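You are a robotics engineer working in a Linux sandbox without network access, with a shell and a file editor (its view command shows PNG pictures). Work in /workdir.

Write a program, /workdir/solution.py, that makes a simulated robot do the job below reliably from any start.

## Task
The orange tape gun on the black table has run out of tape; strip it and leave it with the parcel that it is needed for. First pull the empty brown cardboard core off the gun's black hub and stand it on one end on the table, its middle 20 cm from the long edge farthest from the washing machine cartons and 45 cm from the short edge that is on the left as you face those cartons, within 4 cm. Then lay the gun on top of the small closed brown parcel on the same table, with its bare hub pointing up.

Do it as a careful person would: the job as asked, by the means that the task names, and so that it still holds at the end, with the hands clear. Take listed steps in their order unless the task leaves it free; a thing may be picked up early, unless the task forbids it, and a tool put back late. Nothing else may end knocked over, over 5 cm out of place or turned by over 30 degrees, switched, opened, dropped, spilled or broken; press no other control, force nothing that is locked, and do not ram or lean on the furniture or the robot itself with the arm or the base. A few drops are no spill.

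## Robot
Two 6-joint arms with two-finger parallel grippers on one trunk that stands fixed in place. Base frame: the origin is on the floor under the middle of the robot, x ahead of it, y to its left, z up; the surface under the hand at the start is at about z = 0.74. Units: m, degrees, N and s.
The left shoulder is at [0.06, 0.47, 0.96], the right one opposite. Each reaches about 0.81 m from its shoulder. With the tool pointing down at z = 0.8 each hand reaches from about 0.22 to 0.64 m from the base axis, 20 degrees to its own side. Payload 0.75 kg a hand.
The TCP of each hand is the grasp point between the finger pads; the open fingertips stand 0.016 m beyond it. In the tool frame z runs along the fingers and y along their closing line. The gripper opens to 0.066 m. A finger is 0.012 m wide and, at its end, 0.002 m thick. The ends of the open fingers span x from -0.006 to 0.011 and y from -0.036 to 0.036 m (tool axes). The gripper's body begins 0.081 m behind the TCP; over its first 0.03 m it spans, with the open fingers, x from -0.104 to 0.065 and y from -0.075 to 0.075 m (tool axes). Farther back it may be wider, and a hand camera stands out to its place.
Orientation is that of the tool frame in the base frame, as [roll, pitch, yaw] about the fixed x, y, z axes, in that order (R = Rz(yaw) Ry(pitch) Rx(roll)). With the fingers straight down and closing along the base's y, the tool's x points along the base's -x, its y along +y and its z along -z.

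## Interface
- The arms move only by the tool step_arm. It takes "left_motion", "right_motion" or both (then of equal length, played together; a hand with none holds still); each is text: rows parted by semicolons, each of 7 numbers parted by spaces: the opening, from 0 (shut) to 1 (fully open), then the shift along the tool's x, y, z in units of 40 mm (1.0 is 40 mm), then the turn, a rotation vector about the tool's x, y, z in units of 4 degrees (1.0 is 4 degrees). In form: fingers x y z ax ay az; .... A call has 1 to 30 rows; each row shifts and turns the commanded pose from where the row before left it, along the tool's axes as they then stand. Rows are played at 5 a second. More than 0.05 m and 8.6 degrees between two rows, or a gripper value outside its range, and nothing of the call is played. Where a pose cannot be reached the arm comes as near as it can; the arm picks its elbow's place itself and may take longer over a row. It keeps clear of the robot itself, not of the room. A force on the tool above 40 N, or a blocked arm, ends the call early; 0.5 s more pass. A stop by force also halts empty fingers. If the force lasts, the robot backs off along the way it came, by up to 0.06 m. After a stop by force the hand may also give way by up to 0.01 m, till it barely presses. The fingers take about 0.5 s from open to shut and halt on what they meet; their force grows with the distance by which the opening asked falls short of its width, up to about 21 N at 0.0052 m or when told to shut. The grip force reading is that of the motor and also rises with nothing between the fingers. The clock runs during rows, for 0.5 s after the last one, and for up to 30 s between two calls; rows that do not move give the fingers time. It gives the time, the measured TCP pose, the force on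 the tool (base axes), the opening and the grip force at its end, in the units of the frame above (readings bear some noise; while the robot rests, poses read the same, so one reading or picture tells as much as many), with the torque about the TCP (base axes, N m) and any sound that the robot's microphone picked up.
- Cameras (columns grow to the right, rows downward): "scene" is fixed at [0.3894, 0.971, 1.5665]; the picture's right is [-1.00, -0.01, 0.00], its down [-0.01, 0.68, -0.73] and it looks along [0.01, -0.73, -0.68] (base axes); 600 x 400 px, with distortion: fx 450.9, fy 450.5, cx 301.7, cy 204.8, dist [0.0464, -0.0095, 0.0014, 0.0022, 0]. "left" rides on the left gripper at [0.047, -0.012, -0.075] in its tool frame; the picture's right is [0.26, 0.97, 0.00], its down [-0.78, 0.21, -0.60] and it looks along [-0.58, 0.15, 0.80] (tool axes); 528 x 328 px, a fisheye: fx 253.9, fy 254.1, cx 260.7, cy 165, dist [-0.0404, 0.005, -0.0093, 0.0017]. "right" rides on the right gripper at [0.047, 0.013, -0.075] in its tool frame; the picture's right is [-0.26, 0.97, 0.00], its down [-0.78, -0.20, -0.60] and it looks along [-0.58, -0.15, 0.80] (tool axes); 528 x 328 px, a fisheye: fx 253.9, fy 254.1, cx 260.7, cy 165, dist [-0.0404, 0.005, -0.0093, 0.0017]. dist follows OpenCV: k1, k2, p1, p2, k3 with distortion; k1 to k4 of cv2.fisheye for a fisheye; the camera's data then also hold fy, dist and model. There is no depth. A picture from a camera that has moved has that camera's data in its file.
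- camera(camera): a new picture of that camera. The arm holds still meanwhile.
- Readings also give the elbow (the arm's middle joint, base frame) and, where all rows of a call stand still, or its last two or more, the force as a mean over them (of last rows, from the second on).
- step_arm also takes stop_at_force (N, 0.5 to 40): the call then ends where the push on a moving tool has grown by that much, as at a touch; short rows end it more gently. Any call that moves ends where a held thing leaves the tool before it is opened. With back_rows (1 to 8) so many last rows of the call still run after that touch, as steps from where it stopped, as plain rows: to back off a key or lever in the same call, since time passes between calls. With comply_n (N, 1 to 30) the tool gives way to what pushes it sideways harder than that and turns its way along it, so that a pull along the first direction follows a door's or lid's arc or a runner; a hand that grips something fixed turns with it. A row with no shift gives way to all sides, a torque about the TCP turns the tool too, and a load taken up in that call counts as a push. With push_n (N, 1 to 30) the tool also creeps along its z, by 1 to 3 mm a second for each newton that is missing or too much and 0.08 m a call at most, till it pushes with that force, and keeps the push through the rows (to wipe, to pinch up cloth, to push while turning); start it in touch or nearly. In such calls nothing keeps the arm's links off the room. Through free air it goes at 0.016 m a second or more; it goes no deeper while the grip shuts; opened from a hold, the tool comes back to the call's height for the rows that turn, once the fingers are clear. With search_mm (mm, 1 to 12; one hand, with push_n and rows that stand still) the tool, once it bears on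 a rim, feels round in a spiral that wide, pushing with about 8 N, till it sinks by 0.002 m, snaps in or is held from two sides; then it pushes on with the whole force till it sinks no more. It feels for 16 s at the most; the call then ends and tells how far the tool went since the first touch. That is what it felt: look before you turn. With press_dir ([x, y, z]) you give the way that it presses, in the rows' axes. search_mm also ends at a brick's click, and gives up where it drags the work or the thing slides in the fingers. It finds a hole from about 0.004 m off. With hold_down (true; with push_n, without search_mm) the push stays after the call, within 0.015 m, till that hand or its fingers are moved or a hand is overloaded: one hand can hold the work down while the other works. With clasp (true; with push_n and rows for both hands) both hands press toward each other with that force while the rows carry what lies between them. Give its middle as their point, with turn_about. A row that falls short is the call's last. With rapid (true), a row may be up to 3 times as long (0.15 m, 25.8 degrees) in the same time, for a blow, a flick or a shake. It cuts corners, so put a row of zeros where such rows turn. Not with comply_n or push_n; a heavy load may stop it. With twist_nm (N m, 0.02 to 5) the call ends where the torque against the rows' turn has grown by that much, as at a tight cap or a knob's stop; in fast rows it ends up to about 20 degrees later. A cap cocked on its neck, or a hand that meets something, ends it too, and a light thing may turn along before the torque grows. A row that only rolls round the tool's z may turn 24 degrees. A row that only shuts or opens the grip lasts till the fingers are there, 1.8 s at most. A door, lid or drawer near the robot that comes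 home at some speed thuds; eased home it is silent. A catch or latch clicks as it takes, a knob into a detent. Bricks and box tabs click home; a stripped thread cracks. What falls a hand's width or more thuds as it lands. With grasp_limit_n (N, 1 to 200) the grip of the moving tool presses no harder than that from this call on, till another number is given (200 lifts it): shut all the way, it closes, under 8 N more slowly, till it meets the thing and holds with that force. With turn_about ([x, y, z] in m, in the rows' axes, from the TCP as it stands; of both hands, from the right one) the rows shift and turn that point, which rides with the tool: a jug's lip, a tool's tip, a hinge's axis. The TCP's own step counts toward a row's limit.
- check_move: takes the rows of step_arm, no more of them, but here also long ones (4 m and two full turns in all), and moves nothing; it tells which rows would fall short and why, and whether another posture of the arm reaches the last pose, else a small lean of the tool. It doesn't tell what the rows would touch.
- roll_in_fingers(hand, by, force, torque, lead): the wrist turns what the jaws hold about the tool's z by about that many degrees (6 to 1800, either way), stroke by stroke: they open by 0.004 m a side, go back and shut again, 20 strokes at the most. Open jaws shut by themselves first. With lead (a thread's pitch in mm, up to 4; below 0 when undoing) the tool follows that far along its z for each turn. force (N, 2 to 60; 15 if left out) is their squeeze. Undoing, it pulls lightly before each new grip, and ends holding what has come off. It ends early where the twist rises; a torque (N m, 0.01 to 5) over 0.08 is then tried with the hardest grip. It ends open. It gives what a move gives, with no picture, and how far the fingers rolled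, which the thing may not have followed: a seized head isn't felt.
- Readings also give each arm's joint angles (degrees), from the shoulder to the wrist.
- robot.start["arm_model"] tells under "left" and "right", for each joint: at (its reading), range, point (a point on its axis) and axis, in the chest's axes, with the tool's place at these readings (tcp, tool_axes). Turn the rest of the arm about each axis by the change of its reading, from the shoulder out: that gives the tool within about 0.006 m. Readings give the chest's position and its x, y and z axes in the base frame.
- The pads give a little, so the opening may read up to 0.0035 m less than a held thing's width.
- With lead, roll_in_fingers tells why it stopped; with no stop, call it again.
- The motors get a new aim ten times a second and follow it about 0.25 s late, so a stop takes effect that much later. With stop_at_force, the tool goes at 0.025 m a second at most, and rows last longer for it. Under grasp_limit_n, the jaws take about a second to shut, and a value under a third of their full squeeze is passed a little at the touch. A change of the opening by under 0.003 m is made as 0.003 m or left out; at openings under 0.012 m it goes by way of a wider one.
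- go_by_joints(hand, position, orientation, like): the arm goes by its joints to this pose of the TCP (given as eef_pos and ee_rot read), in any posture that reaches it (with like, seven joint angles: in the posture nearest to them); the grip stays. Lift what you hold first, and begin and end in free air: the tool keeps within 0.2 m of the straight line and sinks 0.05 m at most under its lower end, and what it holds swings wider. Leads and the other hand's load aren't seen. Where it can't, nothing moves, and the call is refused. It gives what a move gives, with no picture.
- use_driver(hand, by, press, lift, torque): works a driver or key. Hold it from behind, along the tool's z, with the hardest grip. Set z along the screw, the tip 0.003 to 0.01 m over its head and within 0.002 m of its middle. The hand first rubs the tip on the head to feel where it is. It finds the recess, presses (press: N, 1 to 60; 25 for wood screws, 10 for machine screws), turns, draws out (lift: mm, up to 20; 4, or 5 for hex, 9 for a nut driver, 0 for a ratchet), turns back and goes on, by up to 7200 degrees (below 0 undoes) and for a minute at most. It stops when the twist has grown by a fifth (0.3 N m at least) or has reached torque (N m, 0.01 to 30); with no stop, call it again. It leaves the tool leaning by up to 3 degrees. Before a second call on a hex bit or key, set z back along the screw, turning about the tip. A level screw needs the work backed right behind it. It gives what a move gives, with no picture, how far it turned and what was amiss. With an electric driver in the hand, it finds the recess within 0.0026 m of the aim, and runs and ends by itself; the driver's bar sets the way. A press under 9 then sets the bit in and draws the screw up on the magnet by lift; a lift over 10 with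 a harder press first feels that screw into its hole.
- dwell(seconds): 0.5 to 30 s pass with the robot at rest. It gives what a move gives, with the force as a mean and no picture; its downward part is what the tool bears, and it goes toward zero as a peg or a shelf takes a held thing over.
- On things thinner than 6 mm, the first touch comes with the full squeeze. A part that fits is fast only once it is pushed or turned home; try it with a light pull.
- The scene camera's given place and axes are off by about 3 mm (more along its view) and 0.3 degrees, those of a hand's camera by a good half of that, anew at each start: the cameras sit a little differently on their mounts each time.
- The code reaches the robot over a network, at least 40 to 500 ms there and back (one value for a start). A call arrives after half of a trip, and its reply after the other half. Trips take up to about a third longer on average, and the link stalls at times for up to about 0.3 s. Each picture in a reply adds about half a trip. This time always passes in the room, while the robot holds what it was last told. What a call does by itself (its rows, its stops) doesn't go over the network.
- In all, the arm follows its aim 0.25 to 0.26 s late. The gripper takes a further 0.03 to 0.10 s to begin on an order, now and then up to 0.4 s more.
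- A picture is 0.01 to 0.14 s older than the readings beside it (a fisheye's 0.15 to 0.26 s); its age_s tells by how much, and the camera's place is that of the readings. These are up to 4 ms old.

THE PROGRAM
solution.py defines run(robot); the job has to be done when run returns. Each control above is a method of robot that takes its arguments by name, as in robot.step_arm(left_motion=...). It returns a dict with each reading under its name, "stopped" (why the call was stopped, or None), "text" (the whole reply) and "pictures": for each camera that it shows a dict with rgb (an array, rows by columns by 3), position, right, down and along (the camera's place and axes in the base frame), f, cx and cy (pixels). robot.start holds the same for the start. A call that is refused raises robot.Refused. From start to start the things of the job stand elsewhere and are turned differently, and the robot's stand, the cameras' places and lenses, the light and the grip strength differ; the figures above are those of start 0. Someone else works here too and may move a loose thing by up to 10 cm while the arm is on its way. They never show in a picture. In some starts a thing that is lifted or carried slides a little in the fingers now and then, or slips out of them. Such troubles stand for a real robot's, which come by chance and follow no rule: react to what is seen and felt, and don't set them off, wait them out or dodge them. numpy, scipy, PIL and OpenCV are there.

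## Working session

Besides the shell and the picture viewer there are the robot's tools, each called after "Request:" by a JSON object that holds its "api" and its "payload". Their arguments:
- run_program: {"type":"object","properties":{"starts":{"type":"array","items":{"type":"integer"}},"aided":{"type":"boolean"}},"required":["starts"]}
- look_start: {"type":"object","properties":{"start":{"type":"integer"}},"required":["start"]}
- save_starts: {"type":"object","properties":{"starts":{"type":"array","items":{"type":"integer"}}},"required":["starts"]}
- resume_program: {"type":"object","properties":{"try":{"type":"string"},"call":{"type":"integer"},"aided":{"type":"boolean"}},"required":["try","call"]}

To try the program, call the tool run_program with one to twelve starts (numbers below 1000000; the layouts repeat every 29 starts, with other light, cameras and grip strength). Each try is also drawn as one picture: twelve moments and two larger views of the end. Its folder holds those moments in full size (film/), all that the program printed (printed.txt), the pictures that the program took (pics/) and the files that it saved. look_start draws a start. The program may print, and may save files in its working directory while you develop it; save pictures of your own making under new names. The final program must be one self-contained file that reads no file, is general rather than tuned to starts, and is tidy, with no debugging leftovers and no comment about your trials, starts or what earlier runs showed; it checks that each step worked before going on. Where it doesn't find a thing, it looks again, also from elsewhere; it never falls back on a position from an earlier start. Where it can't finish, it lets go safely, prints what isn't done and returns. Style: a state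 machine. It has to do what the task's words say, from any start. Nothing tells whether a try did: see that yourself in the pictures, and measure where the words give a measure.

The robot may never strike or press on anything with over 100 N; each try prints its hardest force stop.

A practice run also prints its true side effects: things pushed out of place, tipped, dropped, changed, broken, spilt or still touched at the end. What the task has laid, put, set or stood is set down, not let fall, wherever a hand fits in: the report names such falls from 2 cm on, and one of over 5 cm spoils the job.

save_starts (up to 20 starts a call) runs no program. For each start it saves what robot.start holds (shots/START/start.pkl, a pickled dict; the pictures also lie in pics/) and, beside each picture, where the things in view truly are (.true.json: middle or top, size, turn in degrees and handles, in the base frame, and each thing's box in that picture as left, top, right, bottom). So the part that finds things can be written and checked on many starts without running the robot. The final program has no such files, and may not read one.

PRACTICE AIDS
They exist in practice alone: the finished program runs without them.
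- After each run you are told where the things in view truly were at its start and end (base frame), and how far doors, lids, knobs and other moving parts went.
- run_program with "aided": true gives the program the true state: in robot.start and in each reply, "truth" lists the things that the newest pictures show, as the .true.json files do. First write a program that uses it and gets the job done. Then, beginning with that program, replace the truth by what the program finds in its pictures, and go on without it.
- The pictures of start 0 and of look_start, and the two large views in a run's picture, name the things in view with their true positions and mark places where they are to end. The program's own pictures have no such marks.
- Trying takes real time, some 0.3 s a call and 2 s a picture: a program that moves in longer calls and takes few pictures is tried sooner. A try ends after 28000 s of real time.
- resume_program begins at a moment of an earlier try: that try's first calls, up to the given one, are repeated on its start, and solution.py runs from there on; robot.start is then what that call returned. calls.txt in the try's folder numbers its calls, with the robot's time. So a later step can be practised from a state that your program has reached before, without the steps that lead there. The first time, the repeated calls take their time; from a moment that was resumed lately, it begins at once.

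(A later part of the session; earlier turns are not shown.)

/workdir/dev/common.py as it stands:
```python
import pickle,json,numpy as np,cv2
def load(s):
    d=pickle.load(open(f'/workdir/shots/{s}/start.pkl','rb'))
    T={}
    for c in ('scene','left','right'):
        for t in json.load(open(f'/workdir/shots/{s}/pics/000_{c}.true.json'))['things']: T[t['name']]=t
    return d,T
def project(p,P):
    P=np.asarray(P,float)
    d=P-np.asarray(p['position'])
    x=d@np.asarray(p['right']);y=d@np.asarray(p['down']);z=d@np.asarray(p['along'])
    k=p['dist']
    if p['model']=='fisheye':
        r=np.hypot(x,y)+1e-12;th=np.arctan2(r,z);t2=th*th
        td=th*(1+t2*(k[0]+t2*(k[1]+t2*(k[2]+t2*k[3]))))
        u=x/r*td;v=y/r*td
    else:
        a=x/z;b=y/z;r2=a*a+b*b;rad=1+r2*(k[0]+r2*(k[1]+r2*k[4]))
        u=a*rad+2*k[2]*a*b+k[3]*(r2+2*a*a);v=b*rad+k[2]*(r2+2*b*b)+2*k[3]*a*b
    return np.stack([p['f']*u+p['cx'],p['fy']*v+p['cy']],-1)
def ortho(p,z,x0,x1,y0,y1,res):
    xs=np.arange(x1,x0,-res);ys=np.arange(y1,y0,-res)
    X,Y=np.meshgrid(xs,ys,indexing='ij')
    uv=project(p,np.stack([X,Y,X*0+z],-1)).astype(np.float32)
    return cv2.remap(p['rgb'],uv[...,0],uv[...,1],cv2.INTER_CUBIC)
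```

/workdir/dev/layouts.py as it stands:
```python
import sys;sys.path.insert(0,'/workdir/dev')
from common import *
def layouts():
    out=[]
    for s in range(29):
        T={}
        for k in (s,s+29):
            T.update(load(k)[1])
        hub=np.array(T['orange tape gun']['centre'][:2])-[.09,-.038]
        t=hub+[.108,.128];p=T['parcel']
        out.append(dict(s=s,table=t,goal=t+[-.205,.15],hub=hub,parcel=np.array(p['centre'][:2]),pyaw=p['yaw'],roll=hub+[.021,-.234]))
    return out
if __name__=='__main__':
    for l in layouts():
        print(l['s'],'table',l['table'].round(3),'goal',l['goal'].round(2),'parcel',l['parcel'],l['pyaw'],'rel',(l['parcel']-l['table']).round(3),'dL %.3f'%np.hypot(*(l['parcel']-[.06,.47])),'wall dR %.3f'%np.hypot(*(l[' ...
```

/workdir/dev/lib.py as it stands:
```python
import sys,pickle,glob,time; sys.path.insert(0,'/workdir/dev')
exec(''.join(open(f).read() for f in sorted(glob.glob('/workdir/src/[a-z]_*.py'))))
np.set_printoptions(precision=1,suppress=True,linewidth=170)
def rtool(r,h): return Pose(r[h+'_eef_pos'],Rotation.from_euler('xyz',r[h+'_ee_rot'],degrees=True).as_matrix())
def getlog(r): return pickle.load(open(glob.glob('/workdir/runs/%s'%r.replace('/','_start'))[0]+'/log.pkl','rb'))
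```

```bash
cd /workdir; cat src/e_plan* src/f_job*
```

```text
# ---------------------------------------------------------------- grips and where they fit

WALL_OPENING, RIM_OPENING = 0.034, 0.015
GUN_SEAT = np.array([0.065, -0.035, 0.0])  # the point of the gun that goes on the parcel's middle
GUN_TRAIL = 0.115  # a gun that is drawn by its hub follows like a trailer of this length
HOVER, CARRY_HEIGHT, LAY_HEIGHT, PULL_HEIGHT = 0.075, 0.022, 0.035, 0.107
GUN_BALLS = LOADED_GUN.posts[:, [0, 1, 2, 2]]
CORE_BALLS = np.array([[x, y, z, 0.009] for z in np.linspace(0.009, 0.063, 4) for x, y in circle(0.034, 12)])


def wall_grip(lean, sign):
    """Across the wall between hub and handle, leaning along it; in the gun's frame."""
    along = -0.021 + 0.006 * math.tan(math.radians(lean))  # over the gun's centre of mass
    return fingertips_at(np.array([0.0835 - 0.1 * along, along, 0.059]),
                         turn(WALL_NORMAL * lean) @ -UP, -sign * WALL_NORMAL)


def rim_grip(bearing, sign, lean, length):
    """With that length of the fingers across the core's wall, leaning along the rim; in the core's frame."""
    outward = turn([0, 0, bearing])[:, 0]
    down = turn(outward * sign * lean) @ -UP
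    middle = outward * CORE_RADIUS + UP * (CORE_HEIGHT + down[2] * length / 2)
    return fingertips_at(middle + down * length / 2, down, sign * outward)


def pin_grip(bearing, lean, facing):
    """Shut fingers on the gun's top plate, leaning toward a bearing; in the gun's frame."""
    axes = turn(turn([0, 0, bearing])[:, 1] * lean) @ turn([0, 0, facing]) @ np.diag([1, -1, -1])
    return fingertips_at(np.array([0.031, -0.092, 0.088]), axes[:, 2], axes[:, 1])


def least(options):
    """The option of the least risk; each option is a tuple that begins with its risk."""
    return min(options, key=lambda option: option[0])


def closeness(gap):
    """Near 0 for a wide gap, and 1 or more for one that is too narrow."""
    return math.exp(min((0.004 - gap) / 0.011, 50))


def ball_gap(some, others):
    distances = np.linalg.norm(some[:, None, :3] - others[:, :3], axis=2)
    return (distances - some[:, 3:] - others[:, 3]).min()


def box_gap(balls, box, size):
    """The gap between balls and a box that stands on the given pose."""
    beyond = np.abs((balls[:, :3] - box.p) @ box.R - UP * size[2] / 2) - np.divide(size, 2)
    outside = np.linalg.norm(np.maximum(beyond, 0), axis=1)
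    inside = np.minimum(beyond[:, :2].max(axis=1), 0) * (beyond[:, 2] < 0)
    return (outside + inside - balls[:, 3]).min()


def post_gap(balls, posts, pose):
    """The gap between balls and the posts of a thing at the given pose."""
    points = (balls[:, :3] - pose.p) @ pose.R
    aside = np.hypot(points[:, :1] - posts[:, 0], points[:, 1:2] - posts[:, 1]) - posts[:, 2]
    above = points[:, 2:] - posts[:, 3]
    distances = np.where(above > 0, np.hypot(np.maximum(aside, 0), above), aside)
    return (distances - balls[:, 3:]).min()


class Layout:
    """Where the things are, and how the hands can best go about each step among them.

    Each choice comes with a risk, from near 0 when there is room to 1 or more when it is tight.
    """

    SHIFT_GRIPS = [wall_grip(lean, 1) for lean in (0, 15, 30, 45)]
    LIFT_GRIPS = [wall_grip(-lean, -1) for lean in (0, 15, 25, 35, 45, 52)]
    # On the hub, the core leaves room for only the ends of the fingers.
    PULL_GRIPS = [rim_grip(bearing, sign, 0, 0.009) for bearing in (45, 90, 135, 180) for sign in (1, -1)]
    DRAW_GRIPS = [rim_grip(bearing, 1, lean, 0.008) for bearing in range(0, 360, 30) for lean in (0, -20, -35)]
    RIM_GRIPS = [rim_grip(0, sign, lean, 0.020) for sign in (1, -1) for lean in (0, -20, -35, -50, 35, 50)]
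    PIN_GRIPS = [pin_grip(bearing, lean, facing) for bearing in (-90, -135) for lean in (20, 35)
                 for facing in (180, 225, 270)]

    def __init__(self, left, right):
        self.left, self.right = left, right
        self.table = self.parcel = self.roll = self.gun = None
        self.seat = CORE_SEAT  # the core's height on the hub, or None once it is off
        self.core = None  # the core's pose while it is off the hub and known
        self.core_stood = self.gun_laid = False
        self.crowding = np.array([[closeness(min(
            ball_gap(hand_balls(pin, 0), hand_balls(grip.raised(CORE_SEAT + rise), RIM_OPENING))
            for rise in (0, 0.04, 0.08, 0.12))) for grip in self.PULL_GRIPS] for pin in self.PIN_GRIPS])

    @property
    def goal(self):
        return self.table * Pose([GOAL_FROM_NEAR_EDGE - TABLE_SIZE[0] / 2,
                                  TABLE_SIZE[1] / 2 - GOAL_FROM_LEFT_EDGE, 0])

    @property
    def lid(self):
        return self.parcel.raised(PARCEL_SIZE[2])

    def inset(self, point):
        """How far a point lies within the edges of the parcel's top, seen from above."""
        return (np.divide(PARCEL_SIZE[:2], 2) - np.abs(self.lid.inverse().apply(point)[:2])).min()

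    @property
    def gun_on_parcel(self):
        return self.gun.p[2] > self.lid.p[2] - 0.04

    @property
    def core_stands(self):
        return bool(self.core) and self.core.tilt < 12 and self.core.p[2] < self.table.p[2] + 0.025

    def gap(self, balls, gun=None, core=None):
        """The gap from balls to the parcel, the roll, the robot's stand, and a gun or core if given."""
        front = max(0.18, self.table.p[0] - TABLE_SIZE[0] / 2)
        gaps = [box_gap(balls, self.parcel, PARCEL_SIZE),
                box_gap(balls, Pose([0, 0, TABLE_Z]), (2 * front, 1.3, 0.095))]
        gaps += [post_gap(balls, shape.posts, pose) for shape, pose in ((ROLL, self.roll), (BARE_GUN, gun)) if pose]
        if core:
            gaps.append(ball_gap(balls, core.carry(CORE_BALLS)))
        return min(gaps)

    def over_table(self, balls):
        return (balls[:, 2] - balls[:, 3]).min() - self.table.p[2]

    def risk(self, arm, tool, opening, rise, **others):
        """Of a hand's coming along its fingers to a pose, and of its going up from there by rise."""
        hover = tool.backed(HOVER)
        strain = max(arm.strain(pose) for pose in (tool, hover, tool.raised(rise)))
        if strain > 10:
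            return strain
        balls = np.vstack([hand_balls(tool, opening), hand_balls(hover, FULL_OPENING)])
        return strain + closeness(min(self.over_table(balls), self.gap(balls, **others)))

    def plan_view(self, point):
        """The risk, the arm and the tool's pose for a look at a point from above."""
        options = []
        for arm, lean in itertools.product((self.left, self.right), (0, 15, 30)):
            x, y, _ = point - arm.shoulder
            axes = turn(UP * angle_of(y, x)) @ turn([0, 180 - lean, 0])
            tool = Pose(point, axes) * Pose([0.04, 0, -0.21])
            options.append((arm.strain(tool) + lean / 100, arm, tool))
        return least(options)

    def plan_pull(self, gun):
        """The risk, the right hand's pin on the gun and the left hand's grip on the core."""
        core = gun.raised(self.seat)
        grips = np.array([self.risk(self.left, core * grip, RIM_OPENING, PULL_HEIGHT - self.seat)
                          for grip in self.PULL_GRIPS])
        pins = np.array([self.risk(self.right, gun * pin, 0, HOVER) for pin in self.PIN_GRIPS])
        risks = pins[:, None] + grips + self.crowding
        i, j = np.unravel_index(risks.argmin(), risks.shape)
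        return risks[i, j], self.PIN_GRIPS[i], self.PULL_GRIPS[j]

    def plan_core_place(self, gun):
        """The risk and the place for the core: on its goal, or beside it if that is tight."""
        offsets = [np.zeros(2), *circle(0.01, 8), *circle(0.02, 12), *circle(0.028, 12)]
        places = (self.goal.shifted([*offset, 0]) for offset in offsets)
        return least((closeness(self.gap(place.carry(CORE_BALLS[:12]), gun=gun))
                      + (place.distance(self.goal) / 0.033) ** 2, place) for place in places)

    def plan_stand(self, arm, place, grip):
        """The risk and the tool's pose for standing the core on its place, held by grip."""
        joints = arm.joints(arm.tool)
        tools = (place * Pose.level(0, 0, 0, yaw) * grip for yaw in range(0, 360, 20))
        return least((self.risk(arm, tool, WALL_OPENING, HOVER, gun=self.gun)
                      + np.abs(arm.joints(tool) - joints).max() / 1500, tool) for tool in tools)

    def plan_take_core(self):
        """The risk, the arm, the core's pose with the end to take as its top, and the grip on that rim."""
        _, place = self.plan_core_place(self.gun)
        ends = [end for end in (self.core, self.core * OTHER_END) if end.tilt < 115]
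        cores = [end * Pose.level(0, 0, 0, spin) for end in ends for spin in range(0, 360, 15)]
        options = []
        for arm, grip in itertools.product((self.left, self.right), self.RIM_GRIPS):
            # With the hand's camera leaning over the core, only the core's rim is in view.
            grip_risk = self.plan_stand(arm, place, grip)[0] + 0.004 * (180 - grip.tilt) + 0.2 * (grip.R[2, 0] < -0.1)
            options += [(self.risk(arm, core * grip, RIM_OPENING, 0.06, gun=self.gun) + grip_risk, arm, core, grip)
                        for core in cores]
        return least(options)

    def plan_lay(self, grip):
        """The risk and the gun's pose on the parcel, for the left hand with the given grip."""
        away = unit((self.lid.p - self.left.shoulder) * [1, 1, 0])
        options = []
        for short, swing in itertools.product(np.arange(0, 0.1, 0.015), (-30, -15, 0, 15, 30)):
            middle = self.lid.p - short * away
            gun = Pose.level(*middle, angle_of(away[1], away[0]) + 84 + swing) * Pose(-GUN_SEAT)
            strain = max(self.left.strain((gun * grip).raised(rise)) for rise in (0, LAY_HEIGHT))
            options.append((strain + math.exp((0.03 - self.inset(middle)) / 0.018) + 2 * short, gun))
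        return least(options)

    def lay_risks(self):
        return [self.plan_lay(grip)[0] for grip in self.LIFT_GRIPS]

    def plan_lift(self, gun, core, lay_risks):
        """The risk and the left hand's grip for lifting the gun onto the parcel."""
        rise = max(self.lid.p[2] + LAY_HEIGHT - gun.p[2], HOVER)
        return least((self.risk(self.left, gun * grip, WALL_OPENING, rise, core=core) + lay_risk, grip)
                     for grip, lay_risk in zip(self.LIFT_GRIPS, lay_risks))

    def plan_shift(self, spot):
        """The risk, the right hand's grip and the gun's way for moving the gun to a spot."""
        corner = Pose([spot.p[0], self.gun.p[1], spot.p[2]], spot.R)
        ways = []
        for way in ([spot], [corner, spot]):
            poses = [a.toward(b, share) for a, b in zip([self.gun] + way, way) for share in (0.2, 0.4, 0.6, 0.8)]
            gap = min(self.gap(pose.carry(GUN_BALLS), core=self.core) for pose in poses)
            ways.append((closeness(gap) + 0.02 * len(way), way))
        way_risk, way = least(ways)
        risk, grip = least((sum(self.shift_risk(pose, grip) for pose in [self.gun] + way), grip)
                           for grip in self.SHIFT_GRIPS)
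        return risk + way_risk, grip, way

    def shift_risk(self, gun, grip):
        """Of the right hand's sliding the gun; a stretched arm would be stopped by its own friction."""
        stretch = math.exp((50 - self.right.joints(gun * grip)[2]) / 8)
        return stretch + self.risk(self.right, gun * grip, WALL_OPENING, HOVER, core=self.core)

    def shift_grip_risk(self, gun):
        return min(self.shift_risk(gun, grip) for grip in self.SHIFT_GRIPS)

    def plan_draw_grip(self):
        """The risk and the right hand's grip on the core for drawing the gun."""
        core = self.gun.raised(self.seat)
        return least((self.risk(self.right, core * grip, RIM_OPENING, HOVER) + 0.005 * (180 - grip.tilt), grip)
                     for grip in self.DRAW_GRIPS)

    def plan_draw(self, grip):
        """The risk and the shift for drawing the gun by its core till the right hand reaches its wall."""
        options = []
        for length, bearing in itertools.product(np.arange(0.05, 0.22, 0.02), range(120, 241, 10)):
            step, gun, gap = turn([0, 0, bearing])[:, 0] * length / 5, self.gun, np.inf
            for _ in range(5):
                swing = np.cross(step, gun.R @ unit(GUN_SEAT))[2] / GUN_TRAIL
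                gun = Pose(gun.p + step, turn(UP * math.degrees(swing)) @ gun.R)
                gap = min(gap, self.gap(gun.carry(GUN_BALLS)))
            hand = self.risk(self.right, Pose(gun.p, self.gun.R).raised(self.seat) * grip, RIM_OPENING, HOVER)
            options.append((closeness(gap - 0.01) + hand + self.shift_grip_risk(gun) + 0.5 * length, 5 * step))
        return least(options)

    def spot_risk(self, spot, lay_risks, limit=np.inf):
        """The risk of the steps that are left, with the gun on a spot; reckoned only up to limit."""
        risk, core = (0, self.core) if self.core_stood else self.plan_core_place(spot)
        if self.seat is not None and risk < limit:
            risk += self.plan_pull(spot)[0]
        return risk + (self.plan_lift(spot, core, lay_risks)[0] if risk < limit else 0)

    def plan_spot(self):
        """The risk, the grip and the way for moving the gun to the best spot for what is left."""
        lay_risks = self.lay_risks()
        best = (np.inf, None, None)
        for x, y, yaw in itertools.product(np.arange(0.25, 0.48, 0.02), np.arange(-0.14, 0.17, 0.02),
                                           range(-60, 61, 15)):
            spot = Pose.level(x, y, self.table.p[2], yaw)
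            risk = closeness(self.gap(spot.carry(GUN_BALLS), core=self.core or self.goal) - 0.005)
            risk += 0.2 * spot.distance(self.gun) + spot.angle(self.gun) / 2000
            if risk < min(best[0], 2):
                risk += self.spot_risk(spot, lay_risks, min(best[0], 3) - risk)
            if risk < min(best[0], 3):
                shift_risk, grip, way = self.plan_shift(spot)
                best = least([best, (risk + shift_risk, grip, way)])
        return best


# ---------------------------------------------------------------- the job

PIN_FORCE = 15
DEEPER = 0.016  # by this the core is eased off the hub, to be gripped that much deeper
STROKE = 0.022
MOST_RISK, MOST_SETBACKS, MOST_STEPS = 5, 20, 100
HOLD_WIDTHS = {"gun": (0.008, 0.017), "core": (0.0015, 0.007)}


class Load(namedtuple("Load", "name arm pose state")):
    """A thing in a hand, with its pose in the tool's axes and the state that carries it."""

    @property
    def held(self):
        low, high = HOLD_WIDTHS[self.name]
        return low < self.arm.width < high

    @property
    def balls(self):
        return self.pose.carry(GUN_BALLS if self.name == "gun" else CORE_BALLS)

    def check(self):
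        if not self.held:
            raise Setback(f"the {self.name} is not held")


def feasible(plan, step):
    """What a plan holds beside its risk, if that is not too high."""
    if plan[0] > MOST_RISK:
        raise Setback(f"there is no room to {step}")
< truncated lines 293-509 >
...for corners in routes]
        paths += [arm.line(*corners, target, pace=0.012) for corners in routes * carries]
        options = []
        for path, corners in zip(paths, routes * 2):
            tools = [arm.links(joints)[2] for joints in path]
            gaps = []
            for joints, pose in zip(path, tools):
                balls = np.vstack([arm.balls(joints)] + ([pose.carry(load.balls)] if carries else []))
                gaps.append(min(ball_gap(balls, other), layout.gap(balls, gun, core),
                                3 * (layout.over_table(balls) - 0.005)))
            risk = np.mean([closeness(gap - 0.005) for gap in gaps]) + closeness(min(gaps))
            height = np.mean([pose.p[2] for pose in tools]) - top
            options.append((risk + max(map(joint_strain, path)) + 3 * height + 0.02 * len(corners), path))
        _, path = least(options)
        # A loaded arm sags, so it goes in short stages that each start from where it has got to.
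        for stage in np.array_split(path, math.ceil(len(path) / 6) if carries else 1):
            arm.follow(arm.stairs(stage))

    def park(self):
        for arm in (self.right, self.left):
            if arm.tool.distance(arm.parked) > 0.03 and not (self.load and self.load.arm is arm):
                arm.opening = FULL_OPENING
                if self.layout.parcel:
                    self.travel(arm, arm.parked)
                else:
                    arm.follow(arm.arc(arm.parked))

    def hover(self, arm, grip):
        """Brings a hand over a grip on the gun, and finds the gun from there."""
        arm.opening = FULL_OPENING
        self.travel(arm, self.layout.gun * grip.backed(HOVER))
        self.sight_gun(arm)

    def approach(self, arm, grip):
        """Hovers over the gun; tells whether it and the things around it are still as planned."""
        planned = self.layout.gun
        self.hover(arm, grip)
        gun = self.layout.gun
        in_place = gun.angle(planned) < 10 and self.tie_frames(gun.apply(GUN_MIDDLE) - planned.apply(GUN_MIDDLE))
        return not self.things_moved() and in_place

    def descend(self, arm, shape, pose, grip, opening):
        """Comes along the fingers to a grip on a thing, by sight; gives the thing's pose."""
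        arm.opening = opening
        arm.settle(pose * grip.backed(0.035), within=0.004)
        sighting = self.sight(arm, lambda picture: picture.track(shape, pose, 4.0 if shape is TUBE else 1.0))
        pose = sighting.pose if shape is TUBE else sighting.righted
        tool = pose * grip
        arm.settle(tool.backed(0.022))
        arm.lower(tool, up=-tool.R[:, 2])
        if arm.tool.distance(tool) > 0.010:
            raise Setback(f"the hand has not got down to the {shape.name}")
        return pose

    def take(self, arm, name, pose, state):
        """Shuts a hand on the thing at a pose, to be carried by a state."""
        self.load = Load(name, arm, arm.tool.inverse() * pose, state)
        arm.set_opening(0)
        self.load.check()

    def take_gun(self, arm, state):
        """Grips the gun by its wall."""
        layout = self.layout
        shape = self.gun_shapes()[int(layout.gun.tilt > 8)]
        layout.gun = self.descend(arm, shape, layout.gun, self.grip, WALL_OPENING)
        self.take(arm, "gun", layout.gun, state)

    def pull(self, length):
        """Pulls the core straight up, in steps that each make up for the arm's drift."""
        arm = self.left
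        start, pin = arm.tool, self.right.tool
        for _ in range(14):
            risen = arm.tool.p[2] - start.p[2]
            if risen > length - 0.004:
                return
            arm.move(start.raised(min(risen + 0.014, length)), pace=0.006)
            self.load.check()
            if self.right.tool.distance(pin) > 0.012:
                raise Setback("the gun is not held down")
        raise Setback("the core does not come off")

    def let_go(self, arm, opening):
        """Opens a hand and takes it up, clear of what it held."""
        if self.load and self.load.arm is arm:
            self.load = None
        arm.set_opening(opening)
        tool = arm.tool
        backs = (tool.raised(0.06).shifted(-back * tool.R[:, 2] * [1, 1, 0]) for back in (0, 0.03, 0.06))
        _, clear = least((arm.strain(pose) + 0.05 * i, pose) for i, pose in enumerate(backs))
        arm.move(clear, pace=0.01)

    # ------------------------------------------------------------ states

    def survey(self):
        """Clears the scene camera's view and finds everything in it."""
        self.park()
        self.missing = ["table", "parcel", "gun", "core"]
        return "choose" if self.find_missing(self.scene_picture()) else "search"

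    def search(self):
        """Looks for what is missing with the hands' cameras."""
        while self.missing == ["core"] and self.hints:
            _, arm, view = self.layout.plan_view(self.hints.pop(0))
            self.travel(arm, view)
            if self.find_missing(arm.picture()):
                return "choose"
            self.park()
        for arm in (self.left, self.right):
            for lookout in arm.lookouts:
                arm.follow(arm.arc(lookout))
                if self.find_missing(arm.picture()):
                    return "choose"
            self.park()
        raise Setback(f"the {self.missing[0]} is not found")

    def choose(self):
        """Picks the next step, or a better spot for the gun first."""
        layout, self.hints = self.layout, []
        self.park()
        on_hub = layout.seat is not None
        if not layout.gun_on_parcel:
            risk = layout.spot_risk(layout.gun, layout.lay_risks())
            if risk > 0.6 and (on_hub or layout.core_stands):
                if on_hub and layout.shift_grip_risk(layout.gun) > 0.5:
                    return "draw_gun"
                spot_risk, self.grip, self.way = layout.plan_spot()
                if spot_risk < min(risk - 0.3, MOST_RISK):
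                    return "pick_gun"
        if not layout.core_stood:
            return "pin_gun" if on_hub else "pick_core"
        return "finish" if layout.gun_laid else "lift_gun"

    def draw_gun(self):
        """Draws a far gun over the table by its core, into the right hand's reach."""
        layout, arm = self.layout, self.right
        grip = feasible(layout.plan_draw_grip(), "reach the gun")
        if not self.approach(arm, grip.raised(layout.seat)):
            return "choose"
        _, shift = layout.plan_draw(grip)
        core = self.descend(arm, CORE, layout.gun.raised(layout.seat), grip, RIM_OPENING)
        self.take(arm, "core", core, None)
        start = arm.tool
        for share in (1 / 3, 2 / 3, 1):
            arm.follow(arm.line(start.shifted(share * shift), pace=0.008))
            self.load.check()
        layout.gun = layout.gun.shifted(shift)
        self.let_go(arm, RIM_OPENING)
        return "survey"

    def pick_gun(self):
        """Takes the gun with the right hand, to move it to a better spot."""
        if not self.approach(self.right, self.grip):
            return "choose"
        self.take_gun(self.right, "shift_gun")
        return "shift_gun"

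    def shift_gun(self):
        """Slides the gun over the table to its spot."""
        layout, arm = self.layout, self.right
        while self.way:
            spot = Pose([*self.way[0].p[:2], layout.gun.p[2]], self.way[0].R)
            arm.follow(arm.line(spot * self.load.pose.inverse(), pace=0.006))
            self.load.check()
            layout.gun, self.way = spot, self.way[1:]
        self.let_go(arm, WALL_OPENING)
        return "survey"

    def pin_gun(self):
        """Brings the left hand over the core, and holds the gun down with the right."""
        layout, arm = self.layout, self.right
        pin, self.grip = feasible(layout.plan_pull(layout.gun), "pull the core")
        if not self.approach(self.left, self.grip.raised(layout.seat)):
            return "choose"
        planned = layout.gun
        self.hover(arm, pin)
        if layout.gun.distance(planned) > 0.04:
            return "choose"
        layout.gun = self.descend(arm, gun_shape(layout.seat), layout.gun, pin, 0)
        arm.press_down(PIN_FORCE)
        if arm.tool.distance(layout.gun * pin) > 0.018:
            raise Setback("the hand does not bear on the gun")
        return "pinch_core"

    def pinch_core(self):
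        """Grips the core's rim with the left hand, as deep as the hub allows."""
        layout, arm = self.layout, self.left
        self.sight_gun(arm)
        core = layout.gun.raised(layout.seat)
        if layout.seat > CORE_SEAT:
            core = self.sight_core(arm, core)
        room = np.clip(core.p[2] - layout.gun.p[2] - CORE_SEAT, 0, DEEPER)
        core = self.descend(arm, core_shape(core), core, self.grip.raised(-room), RIM_OPENING)
        self.take(arm, "core", core, None)
        layout.seat = None
        return "ease_core" if room < DEEPER / 2 else "pull_core"

    def ease_core(self):
        """Pulls the core up a little, and takes a deeper hold of what then stands out over the hub."""
        arm = self.left
        tool, core = arm.tool, arm.tool * self.load.pose
        self.pull(DEEPER)
        arm.set_opening(RIM_OPENING)
        arm.lower(tool)
        sighting = arm.picture().track(CORE, core.raised(DEEPER), 1.0)
        self.take(arm, "core", sighting.righted if sighting.good else core, None)
        return "pull_core"

    def pull_core(self):
        """Pulls the core off the hub."""
        core = self.left.tool * self.load.pose
        self.pull(self.layout.gun.p[2] + PULL_HEIGHT - core.p[2])
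        self.load = self.load._replace(state="stand_core")
        self.let_go(self.right, 0)
        return "stand_core"

    def pick_core(self):
        """Takes up a core that has slipped, or has been moved off its place."""
        layout = self.layout
        arm, planned, grip = feasible(layout.plan_take_core(), "take the core")
        arm.opening = FULL_OPENING
        self.travel(arm, planned * grip.backed(HOVER))
        core = self.sight_core(arm, planned)
        if self.things_moved() or core.distance(planned) > 0.035 or core.angle(planned) > 20:
            layout.core = end_up(core)
            return "choose"
        core = self.descend(arm, core_shape(core), core, grip, RIM_OPENING)
        self.take(arm, "core", core, "stand_core")
        layout.core = None
        # Between straight up and its own axis, a core comes clear of a hub that it hangs on.
        arm.move(arm.tool.shifted(0.035 * unit(UP + core.R[2, 2] * core.R[:, 2])), pace=0.008)
        self.load.check()
        return "stand_core"

    def stand_core(self):
        """Carries the core to its place and stands it there."""
        layout, arm = self.layout, self.load.arm
        self.park()
        for _ in range(3):
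            place = feasible(layout.plan_core_place(layout.gun), "stand the core")
            tool = feasible(layout.plan_stand(arm, place, self.load.pose.inverse()), "stand the core")
            self.travel(arm, tool.raised(CARRY_HEIGHT))
            if not (self.things_moved() or self.core_slid()):
                break
        arm.settle(tool.raised(0.012), within=0.004)
        self.load.check()
        arm.put_down(tool)
        self.load.check()
        layout.core, layout.core_stood = Pose(place.p), True
        self.let_go(arm, 0.024)
        return "survey"

    def lift_gun(self):
        """Takes the bare gun with the left hand."""
        layout, arm = self.layout, self.left
        self.grip = feasible(layout.plan_lift(layout.gun, layout.core, layout.lay_risks()), "lift the gun")
        if not self.approach(arm, self.grip):
            return "choose"
        self.take_gun(arm, "lay_gun")
        arm.move(arm.tool.raised(CARRY_HEIGHT), pace=0.008)
        self.load.check()
        return "lay_gun"

    def lay_gun(self):
        """Carries the gun over the parcel and lays it down."""
        layout, arm, grip = self.layout, self.left, self.load.pose.inverse()
        for _ in range(3):
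            _, gun = layout.plan_lay(grip)
            tool = gun.shifted(0.5 * STROKE * gun.R @ WALL_NORMAL) * grip
            self.travel(arm, tool.raised(LAY_HEIGHT))
            if not self.things_moved():
                break
        self.load.check()
        arm.put_down(tool)
        layout.gun, self.load = gun, None
        return "flatten_gun"

    def flatten_gun(self):
        """Lets go of the gun with a stroke toward its hub, so that it does not tip onto its handle."""
        arm = self.left
        arm.set_opening(0.022)
        angle = math.degrees(STROKE / math.hypot(*(arm.tool.p - arm.shoulder)[:2]))
        arm.follow(arm.line(arm.tool.turned(turn(-angle * UP), arm.shoulder), pace=0.004))
        self.let_go(arm, WALL_OPENING)
        return "check_gun"

    def check_gun(self):
        """Makes sure from close by that the gun lies flat on the parcel."""
        self.left.set_opening(FULL_OPENING)
        self.sight_gun(self.left)
        self.layout.gun_laid = self.layout.gun_on_parcel and self.layout.gun.tilt < 8
        return "survey"

    def recover(self):
        """Goes on with a thing that is still held; else takes the hands away and looks again."""
        if self.load and self.load.held and self.load.state:
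            return self.load.state
        if self.load and self.load.name == "core":
            self.hints = [np.r_[self.load.arm.tool.p[:2], self.layout.table.p[2] + CORE_HEIGHT]]
        self.clear_hands()
        return "survey"

    def clear_hands(self):
        for arm in (self.left, self.right):
            if arm.opening < FULL_OPENING:
                self.let_go(arm, max(arm.opening, 0.022))

    def finish(self):
        """Ends once the things are seen to rest."""
        return "survey" if self.things_moved() else None

    def give_up(self):
        """Sets down what is held, takes the hands away and tells what is not done."""
        steps = [self.load.arm.sink] if self.load and self.load.held else []
        for step in steps + [self.clear_hands, self.park]:
            with contextlib.suppress(Setback, self.robot.Refused):
                step()
        if not self.layout.core_stood:
            print("Not done: the core does not stand on its place.")
        if not self.layout.gun_laid:
            print("Not done: the gun does not lie flat on the parcel.")


def run(robot):
    job, state, setbacks = Job(robot), "survey", 0
    for _ in range(MOST_STEPS):
        try:
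            state = getattr(job, state)()
        except (Setback, robot.Refused) as trouble:
            print(f"Setback in {state}: {trouble}")
            state, setbacks = "recover", setbacks + 1
        if state is None:
            print("Done: the core stands on its place and the gun lies on the parcel.")
            return
        if setbacks > MOST_SETBACKS:
            break
    job.give_up()
```

```bash
cd /workdir; sed -n 28,262p src/f_job*
```

```text
    """What a plan holds beside its risk, if that is not too high."""
    if plan[0] > MOST_RISK:
        raise Setback(f"there is no room to {step}")
    return plan[1:] if len(plan) > 2 else plan[1]


class Job:
    """The state machine. A state is a method that does one step, checks it and names the next."""

    def __init__(self, robot):
        self.robot = robot
        readings = dict(robot.start)
        self.left, self.right = Arm(robot, "left", readings), Arm(robot, "right", readings)
        self.layout = Layout(self.left, self.right)
        self.scene_shift = np.zeros(3)  # from the scene camera's frame to that of the hands
        self.missing = []
        self.hints = []  # where a fallen core may be
        self.load = self.grip = self.way = None

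    # ------------------------------------------------------------ looking over the table

    def scene_picture(self):
        picture = Picture(self.robot.camera(camera="scene")["pictures"]["scene"])
        picture.camera = picture.camera.shifted(self.scene_shift)
        picture.mask_balls(np.vstack([self.left.balls(), self.right.balls()]))
        return picture

    def gun_shapes(self):
        shape = gun_shape(self.layout.seat)
        return shape, shape.resting(TIPPED)

    def on_table(self, picture, shapes):
        return best_of(picture.locate(shape, self.layout.table.p, np.divide(TABLE_SIZE, 2)) for shape in shapes)

    def find_table(self, picture):
        if not self.layout.table:
            sighting = picture.locate(TABLE, [0.6, 0, TABLE_Z], [0.25, 0.35])
            self.layout.table = picture.grounded(sighting, TABLE_Z) if sighting.good else None
        return self.layout.table

    def find_roll(self, picture):
        roll = self.on_table(picture, [ROLL])
        if roll.good:
            self.layout.roll = picture.grounded(roll, self.layout.table.p[2])

    def find_parcel(self, picture):
        layout = self.layout
        self.find_roll(picture)
        parcel = layout.parcel and picture.relocate(PARCEL, layout.parcel, 0.15)
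        if not (parcel and parcel.good):
            parcel = self.on_table(picture, [PARCEL])
        if parcel.good:
            layout.parcel = picture.grounded(parcel, layout.table.p[2])
        return parcel.good

    def find_gun(self, picture):
        layout, shapes = self.layout, self.gun_shapes()
        above = best_of(picture.locate(shape, layout.lid.p, 0.14) for shape in shapes)
        picture.mask_hull(layout.parcel.apply(PARCEL_CORNERS[4:]))
        gun = best_of([above, self.on_table(picture, shapes)])
        if gun.good:
            layout.gun = picture.grounded(gun, (layout.lid if gun is above else layout.table).p[2])
            layout.gun_laid &= gun is above and layout.inset(layout.gun.apply(GUN_MIDDLE)) > 0.02
        return gun.good

    def find_core(self, picture):
        """Finds a core that has been pulled at. Of one that has fallen, the scene camera gives a hint."""
        layout = self.layout
        if layout.seat is not None:
            return True
        if not layout.roll:
            self.find_roll(picture)
        self.mask_roll(picture)
        if layout.core_stands and not picture.fisheye:
            sighting = picture.relocate(CORE, layout.core, 0.12)
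            if sighting.good:
                self.update_core(sighting.pose)
                return True
        picture.mask_hull(layout.parcel.apply(PARCEL_CORNERS))
        if not picture.fisheye:
            self.hints += picture.tan_spots(layout.table.apply(TABLE_SPOTS), 1)
            return False
        sighting = picture.locate_tube(layout.table, layout.gun, picture.camera.p, 0.3)
        if not sighting.good:
            return False
        core = end_up(sighting.pose)
        x, y, z = core.p - layout.gun.p
        if core.tilt < 15 and math.hypot(x, y) < 0.04 and 0 < z + 0.02 < PULL_HEIGHT:
            layout.seat, layout.core = max(z, CORE_SEAT), None
        elif core.tilt < 12 and core.p[2] < layout.table.p[2] + 0.025:
            self.update_core(picture.grounded(sighting._replace(pose=core), layout.table.p[2]))
        else:
            self.update_core(core)
        return True

    def mask_roll(self, picture):
        if self.layout.roll:
            picture.mask_thing(ROLL, self.layout.roll)

    def update_core(self, core):
        layout = self.layout
        known, layout.core = layout.core, core
        layout.core_stood = (layout.core_stood and layout.core_stands
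                             and core.distance(layout.goal) < 0.036 and core.distance(known) < 0.02)

    def find_missing(self, picture):
        """Strikes off the missing things that a picture shows; each helps to find the next."""
        while self.missing and getattr(self, "find_" + self.missing[0])(picture):
            self.missing.pop(0)
        return not self.missing

    def things_moved(self):
        """Follows the parcel, the roll and a standing core till they rest; tells if any has moved."""
        layout, moved = self.layout, False
        for _ in range(5):
            picture, resting_now = self.scene_picture(), True
            carried = self.load and self.load.name == "gun"
            picture.mask_thing(BARE_GUN, self.load.arm.tool * self.load.pose if carried else layout.gun)
            for shape in (PARCEL, ROLL, CORE):
                pose = getattr(layout, shape.name)
                if not pose or (shape is CORE and not layout.core_stands):
                    continue
                if shape is CORE:
                    self.mask_roll(picture)
                sighting = picture.relocate(shape, pose, 0.12)
                if sighting.good and sighting.seen > 0.4 and sighting.pose.distance(pose) > 0.012:
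                    resting_now = False
                    if shape is CORE:
                        self.update_core(sighting.pose)
                    setattr(layout, shape.name, sighting.pose)
            if resting_now:
                break
            moved = True
        return moved

    # ------------------------------------------------------------ looking from close by

    @staticmethod
    def sight(arm, find):
        """What find makes out in a hand's picture, from a second place if need be."""
        sighting = find(arm.picture())
        if not sighting.good:
            arm.move(arm.tool * Pose([0.025, 0, -0.02]))
            sighting = find(arm.picture())
        if not sighting.good:
            raise Setback(f"the {sighting.shape.name} is not where it was")
        return sighting

    def sight_gun(self, arm):
        """Finds the gun from a hand, and from how it rests, how that hand truly leans."""
        layout, shapes = self.layout, self.gun_shapes()
        floor = layout.lid if layout.gun_on_parcel else layout.table
        middle = np.r_[layout.gun.apply(GUN_MIDDLE)[:2], floor.p[2]]

        def find(picture):
            for reach, swing in ((0.035, 15), (0.12, 40)):
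                yaws = layout.gun.yaw + np.arange(-swing, swing + 1, 5)
                sighting = best_of(picture.locate(shape, middle, reach, yaws) for shape in shapes)
                if sighting.good:
                    return sighting
            return picture.track(shapes[0], layout.gun, 4.0)

        gun = self.sight(arm, find).pose
        level = min((gun * shape.rest.inverse() for shape in shapes), key=lambda pose: pose.tilt)
        arm.lean = level.righting @ arm.lean
        layout.gun = gun.turned(level.righting, arm.tool.p)

    def sight_core(self, arm, pose):
        """Finds a core in any pose near the given one, whose top end and spin it keeps."""
        layout = self.layout

        def find(picture):
            sighting = best_of([picture.track(CORE, pose, 4.0), picture.track(TUBE, pose, 10.0)])
            return sighting if sighting.good else picture.locate_tube(layout.table, layout.gun, pose.p, 0.15)

        core = end_up(self.sight(arm, find).pose, pose.R[:, 2])
        return Pose(core.p, least_turn(pose.R[:, 2], core.R[:, 2]) @ pose.R)

    def core_slid(self):
        """Looks at the core in the hand, and tells whether it has slid or turned in the fingers."""
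        load = self.load
        picture, tool = load.arm.picture(), load.arm.tool
        guesses = (load.pose.turned(turn([0, angle, 0]), FINGERTIP).shifted([0, 0, slide])
                   for angle in range(-45, 46, 15) for slide in (0, 0.012))
        sighting = best_of(picture.refine(TUBE, tool * guess, 10.0) for guess in guesses)
        seen = tool.inverse() * sighting.pose
        pose = Pose(seen.p, least_turn(load.pose.R[:, 2], seen.R[:, 2]) @ load.pose.R)
        if not sighting.good or (pose.angle(load.pose) < 12 and abs(pose.p[2] - load.pose.p[2]) < 0.006):
            return False
        self.load = load._replace(pose=pose)
        return True

    def tie_frames(self, shift):
        """Takes up the shift of a thing from the scene camera's frame to a hand's, unless it has moved."""
        if np.linalg.norm(self.scene_shift + shift) > 0.032:
            return False
        self.scene_shift += shift
        for name in ("table", "parcel", "roll", "core"):
            pose = getattr(self.layout, name)
            setattr(self.layout, name, pose and pose.shifted(shift))
        return True

    # ------------------------------------------------------------ moving

    def travel(self, arm, target):
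        """Takes a hand past the things to a pose; a load is kept low where there is room."""
        layout, tool, load = self.layout, arm.tool, self.load
        other = (self.right if arm is self.left else self.left).balls()
        carries = load is not None and load.arm is arm
        gun = None if carries and load.name == "gun" else layout.gun
        core = layout.core if layout.seat is None else gun and gun.raised(layout.seat)

        def at(share, height):
            pose = tool.toward(target, share)
            return pose.raised(height - pose.p[2])

        top = max(tool.p[2], target.p[2])
        routes = [[]] + [[at(0, top + rise), at(1, top + rise)] for rise in (0, 0.02, 0.04, 0.07, 0.11)]
        routes += [[at(share, tool.p[2]), at(share, target.p[2])] for share in (0.3, 0.45, 0.6, 0.75) * carries]
        paths = [arm.arc(*corners, target) for corners in routes]
        paths += [arm.line(*corners, target, pace=0.012) for corners in routes * carries]
        options = []
        for path, corners in zip(paths, routes * 2):
            tools = [arm.links(joints)[2] for joints in path]
            gaps = []
            for joints, pose in zip(path, tools):
                balls = np.vstack([arm.balls(joints)] + ([pose.carry(load.balls)] if carries else []))
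                gaps.append(min(ball_gap(balls, other), layout.gap(balls, gun, core),
                                3 * (layout.over_table(balls) - 0.005)))
            risk = np.mean([closeness(gap - 0.005) for gap in gaps]) + closeness(min(gaps))
            height = np.mean([pose.p[2] for pose in tools]) - top
            options.append((risk + max(map(joint_strain, path)) + 3 * height + 0.02 * len(corners), path))
        _, path = least(options)
        # A loaded arm sags, so it goes in short stages that each start from where it has got to.
        for stage in np.array_split(path, math.ceil(len(path) / 6) if carries else 1):
```

```bash
cd /workdir; cat runs/029_start11/printed.txt | cut -c1-200 | head -40; cat dev/steps.py; cat dev/res.py
```

```text
Setback in lay_gun: stopped in row 8 (left hand): the force on the tool passed its limit at 40 N (the readings are from after the stop); the commanded pose is now the measured one
Setback in lay_gun: stopped in row 14 (left hand): the force on the tool passed its limit at 40 N (the readings are from after the stop); the commanded pose is now the measured one
Setback in lay_gun: stopped in row 6 (left hand): the force on the tool passed its limit at 40 N (the readings are from after the stop); the commanded pose is now the measured one
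Setback in lay_gun: stopped in row 6 (left hand): the force on the tool passed its limit at 40 N (the readings are from after the stop); the commanded pose is now the measured one
Setback in lay_gun: stopped in row 10 (left hand): the force on the tool passed its limit at 40 N (the readings are from after the stop); the commanded pose is now the measured one
Setback in lay_gun: stopped in row 5 (left hand): the force on the tool passed its limit at 40 N (the readings are from after the stop); the commanded pose is now the measured one
Setback in lay_gun: stopped in row 25 (left hand): the force on the tool passed its limit at 40 N (the readings are from after the stop); the commanded pose is now the measured one
Setback in lay_gun: stopped in row 3 (left hand): the force on the tool passed its limit at 40 N (the readings are from after the stop); the commanded pose is now the measured one
Setback in lay_gun: stopped in row 7 (left hand): the force on the tool passed its limit at 40 N (the readings are from after the stop); the commanded pose is now the measured one
Setback in lay_gun: stopped in row 11 (left hand): the force on the tool passed its limit at 40 N (the readings are from after the stop); the commanded pose is now the measured one
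Setback in lay_gun: stopped in row 3 (left hand): the force on the tool passed its limit at 40 N (the readings are from after the stop); the commanded pose is now the measured one
Setback in lay_gun: stopped in row 5 (left hand): the force on the tool passed its limit at 40 N (the readings are from after the stop); the commanded pose is now the measured one
Setback in lay_gun: stopped in row 4 (left hand): the force on the tool passed its limit at 40 N (the readings are from after the stop); the commanded pose is now the measured one
Done: the core stands on its place and the gun lies on the parcel.
import sys,pickle,glob,numpy as np
np.set_printoptions(precision=1,suppress=True,linewidth=170)
S=pickle.load(open(glob.glob('runs/'+sys.argv[1].replace('/','_start'))[0]+'/steps.pkl','rb'))
for s in S:
    if s['st'] in sys.argv[2].split('+'):
        r=s['r'];h=s['side'];q=np.array(r[h+'_joint angles'])
        print(s['st'],h,'t%.0f'%r['time'],'rows',s['k'][h+'_motion'].count(';')+1,(r['stopped'] or '')[11:18],'p',np.array(r[h+'_eef_pos'])*1000,'F',np.array(r[h+'_contact_force']))
        if s['path'] is not None and len(sys.argv)>3: print('     ',' '.join('(%.1f %.1f %.1f)'%tuple(j[:3]) for j in s['path'][:8]))
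"""res.py run-prefix: one line per try"""
import sys,glob,pickle,re,numpy as np
for run in sorted(glob.glob('/workdir/runs/'+sys.argv[1]+'_*'),key=lambda r:int(r.split('start')[-1])):
    try: t=open(run+'/trace.txt').read()
    except OSError: continue
    seq=re.search(r'^SEQ (.*)',t,re.M).group(1).replace('survey choose ','|').replace('pin_gun pinch_core pull_core','PULL').replace('pick_gun shift_gun ','SHIFT ').replace('lift_gun lay_gun flatten_gun check_gun','LAY').replace('recover ','').replace('clear_hands ','')
    log=pickle.load(open(run+'/log.pkl','rb'))
    tl=[(x['tilt']) for c in log[1:] if c['st']=='lay_gun' for x in c.get('truth',[]) if x['name']=='orange tape gun']
    sh=max(np.linalg.norm(c['shift']) for c in log[1:])
    print(run.split('/')[-1],seq,'| carry tilt',tl,'max shift %.0f'%(1000*sh))
```

```bash
cd /workdir; ls runs/029_start11 runs/029_start11/film; grep -n "SEQ" runs/029_start11/trace.txt | cut -c1-400; cat dev/t_plan.py | head -60; cat dev/x2.py; cat dev/tail.py
```

```text
runs/029_start11:
calls.txt
film
film.png
log.pkl
pics
printed.txt
solution.py
steps.pkl
trace.txt

runs/029_start11/film:
00_0s.png
01_28s.png
02_52s.png
03_80s.png
04_106s.png
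05_128s.png
06_159s.png
07_192s.png
08_237s.png
09_279s.png
10_339s.png
11_367s.png
337:SEQ survey choose pick_gun shift_gun survey choose pick_gun shift_gun survey choose pick_gun shift_gun survey choose pick_gun shift_gun survey choose pick_gun shift_gun survey choose pin_gun pinch_core ease_core pull_core stand_core survey choose lift_gun lay_gun! recover lay_gun! recover lay_gun! recover lay_gun! recover lay_gun! recover lay_gun! recover lay_gun! recover lay_gun! recover lay_
import sys,time; sys.path.insert(0,'/workdir/dev')
from layouts import layouts
from common import load
exec(open('/workdir/dev/lib.py').read())
np.set_printoptions(precision=2,suppress=True,linewidth=160)
class Rb: start=load(0)[0]
rd=dict(Rb.start)
L,R=Arm(Rb,'left',rd),Arm(Rb,'right',rd)
def make(l):
    w=Layout(L,R);w.table=Pose([*l['table'],.74]);w.parcel=Pose.level(*l['parcel'],.74,l['pyaw']);w.roll=Pose([*l['roll'],.74]);w.gun=Pose([*l['hub'],.74]);return w
if __name__=='__main__':
  print(Layout(L,R).crowding)
  for g in Layout.LIFT_GRIPS[2:3]+Layout.SHIFT_GRIPS[2:3]: print(g.p,g.R[:,0],g.R[:,2])
  for l in layouts():
    if sys.argv[1:] and str(l['s']) not in sys.argv[1:]: continue
    w=make(l);t0=time.time();r0=w.spot_risk(w.gun,w.lay_risks());sg=w.shift_grip_risk(w.gun);o='%2d now %.2f sg %.2f'%(l['s'],min(r0,99),min(sg,99))
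    if sg>.5:
        rr,grip=w.plan_draw_grip();rd_,sh=w.plan_draw(grip);o+=' DRAW %.2f %.2f %s'%(rr,rd_,sh[:2]);w.gun=w.gun.shifted(sh)
    r,grip,way=w.plan_spot();t=time.time()-t0
    if grip is None: print(o,'none');continue
    sp=way[-1];rc,place=w.plan_core_place(sp);rp,pin,pg=w.plan_pull(sp);rl,lg=w.plan_lift(sp,place,w.lay_risks());ry,lay=w.plan_lay(lg);rs=w.plan_shift(sp)[0];w.gun=sp
    print(o,'risk %.2f'%r,'spot',sp.p[:2],'%.0f'%sp.yaw,'w',len(way),'shift %.2f/%.0f'%(rs,180-grip.tilt),'core %.2f stand %.2f pull %.2f (%d,%d) lift %.2f lay %.2f/%.0f'%(rc,w.plan_stand(L,place,pg)[0],rp,Layout.PIN_GRIPS.index(pin),Layout.PULL_GRIPS.index(pg),rl-ry,ry,180-lg.tilt),'gap %.0f'%(1000*w.gap(sp.carry(GUN_BALLS),core=w.goal)),'t%.1f'%t)
exec(open('dev/lib.py').read())
from common import load
class Rb: start=load(0)[0]
rd=dict(Rb.start);L,R=Arm(Rb,'left',rd),Arm(Rb,'right',rd)
for run in sorted(glob.glob('runs/025_*')+glob.glob('runs/021_*')):
    log=pickle.load(open(run+'/log.pkl','rb'));t=open(run+'/trace.txt').read()
    c=[c for c in log[1:] if c['st']=='lift_gun'][-1];w=Layout(L,R)
    for n,v in c['layout'].items(): setattr(w,n,Pose(*v))
    L.lean=c['lean']['left'];lr=w.lay_risks();o=[]
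    for g,r in zip(w.LIFT_GRIPS,lr):
        rise=w.lid.p[2]+LAY_HEIGHT-w.gun.p[2];tool=w.gun*g
        rk=w.risk(L,tool,WALL_OPENING,rise,core=w.core)+r
        o.append('%.2f(%.0f %.0f %.0f)'%(min(rk,9),L.joints(tool)[2],L.joints(tool.raised(rise))[2],L.joints((w.plan_lay(g)[1]*g).raised(LAY_HEIGHT))[2]))
    print(run[5:],t.count('STOP'),*o)


# ---- dev logging
import pickle as _pk, time as _tm
np.set_printoptions(precision=1,suppress=True,linewidth=170)
_LOG=[];_STEPS=[];_PATH=[None];_OUT=[];_J=[None];_N=[0]
def _p(*a): _OUT.append(' '.join(str(x) for x in a))
class _Proxy:
    def __init__(s,r): s._r=r;s.start=r.start;s.Refused=r.Refused;s.rd=dict(r.start)
    def __getattr__(s,k): return getattr(s._r,k)
    def step_arm(s,**k):
        _N[0]+=1
        side='left' if 'left_motion' in k else 'right';q0=np.array(s.rd[side+'_joint angles'])
        r=s._r.step_arm(**k);s.rd.update(r)
        _STEPS.append(dict(st=_ST[0],side=side,k=k,q0=q0,r={a:b for a,b in r.items() if a not in('pictures','text','truth')},path=_PATH[0]));_PATH[0]=None
        if r['stopped']: _p('   STOP',r['time'],r['stopped'][:150])
        if 'sound' in r and r['sound']: _p('   SOUND',r['time'],r['sound'])
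        return r
    def camera(s,camera):
        _N[0]+=1
        c=s._r.camera(camera=camera);j=_J[0]
        e=dict(c);e['state']={k:v for k,v in s.rd.items() if k not in('pictures','text','arm_model','truth')};e['cam']=camera
        e['lean']={a.side:a.lean.copy() for a in(j.left,j.right)};e['shift']=j.scene_shift.copy()
        e['layout']={n:(getattr(j.layout,n).p,getattr(j.layout,n).R) for n in('table','parcel','roll','gun','core') if getattr(j.layout,n)}
        e['held']=j.load and (j.load.pose.p,j.load.pose.R);e['st']=_ST[0];e['seat']=j.layout.seat
        e['mount']={a.side:MOUNT_ERRORS[a.mount_votes.argmax()] for a in(j.left,j.right)}
        _LOG.append(e)
        T={t['name']:t for t in c.get('truth',[])}
        _p('  pic',len(_LOG)-1,camera,'t%.0f'%s.rd['time'],*[(n.split()[-1],T[n]['centre'],T[n].get('yaw'),T[n].get('tilt')) for n in('empty tape core','orange tape gun','parcel') if n in T])
        return c
_ST=[''];_SEQ=[]
def _wrap_state(n):
    f=getattr(Job,n)
    def g(self):
        _J[0]=self;_ST[0]=n;t=_tm.process_time();_p('==',n,'t%.0f'%self.left.readings['time'],'call',_N[0],'shift',self.scene_shift*1000);_SEQ.append(n)
        try: return f(self)
        except (Setback,self.robot.Refused) as e: _p('   SETBACK',e);_SEQ[-1]+='!';raise
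        finally: _p('   cpu %.1f'%(_tm.process_time()-t)) if _tm.process_time()-t>4 else None
    setattr(Job,n,g)
_src=[n for n in Job.__dict__]
for _n in _src[_src.index('survey'):]:
    if callable(Job.__dict__[_n]) and not _n.startswith('_') and Job.__dict__[_n].__code__.co_argcount==1: _wrap_state(_n)
def _wrap_pic(n):
    f=getattr(Picture,n)
    def g(self,*a,**k):
        _E[0]+=1
        try: s=f(self,*a,**k)
        finally: _E[0]-=1
        if _E[0]==0: _p('     ',n,s.shape.name+('*' if s.shape.rest.tilt>1 else ''),s.pose.p*1000,'yaw %.0f tilt %.1f m%.2f s%.2f c%.2f'%(s.pose.yaw,s.level.tilt,s.match,s.seen,s.colour),'ok' if s.good else 'BAD')
        return s
    setattr(Picture,n,g)
_E=[0]
for _n in('locate','track','relocate','locate_tube'): _wrap_pic(_n)
def _wrap_arm(n):
    f=getattr(Arm,n)
    def g(self,*a,**k):
        f(self,*a,**k)
        if n in('lower','settle'): _p('    ',n,self.side,(self.tool.p-a[0].p)*1000,'F',np.array(self.readings[self.side+'_contact_force']),'q',self.joints(self.tool).round())
        else: _p('    ',n,self.side,a,'w',self.width,self.tool.p*1000,'F',np.array(self.readings[self.side+'_contact_force']))
    setattr(Arm,n,g)
for _n in('lower','sink','set_opening','press_down'): _wrap_arm(_n)
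_fo=Arm.follow
def _follow(self,path):
    _PATH[0]=np.array([self.joints(self.tool)]+list(path));_fo(self,path)
Arm.follow=_follow
_cs=Job.core_slid
def _core_slid(self):
    old=self.load.pose;f=best_of
    def b(x):
        r=f(x);p=self.load.arm.tool.inverse()*r.pose;_p('      inhand m%.2f s%.2f'%(r.match,r.seen),(p.p-old.p)*1000,turn_vector(least_turn(old.R[:,2],p.R[:,2])));return r
    globals()['best_of']=b
    try: return _cs(self)
    finally: globals()['best_of']=f
Job.core_slid=_core_slid
_ch=Load.check
def _check(self):
    arm=self.arm;_p('     hold',arm.side,arm.width,arm.tool.p*1000,'F',np.array(arm.readings[arm.side+'_contact_force']));_ch(self)
Load.check=_check
def _wrap_plan(n):
    f=getattr(Layout,n)
    def g(self,*a,**k):
        _D[0]+=1
        try: r=f(self,*a,**k)
        finally: _D[0]-=1
        if _D[0]==0: _p('    ',n,'%.2f'%(r[0] if isinstance(r,tuple) else r),*([r[2][-1].p*1000,round(r[2][-1].yaw)] if n=='plan_spot' and r[2] else []))
        return r
    setattr(Layout,n,g)
_D=[0]
for _n in [n for n in Layout.__dict__ if n.startswith('plan_')]+['spot_risk']: _wrap_plan(_n)
_lr=Layout.lay_risks
def _lrs(self):
    _D[0]+=1
    try: return _lr(self)
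    finally: _D[0]-=1
Layout.lay_risks=_lrs
_run=run
def run(robot):
    _LOG.append({k:v for k,v in robot.start.items()})
    try: _run(_Proxy(robot))
    finally:
        _p('SEQ',' '.join(_SEQ))
        _pk.dump(_LOG,open('log.pkl','wb'));_pk.dump(_STEPS,open('steps.pkl','wb'));open('trace.txt','w').write('\n'.join(_OUT)+'\n')
```

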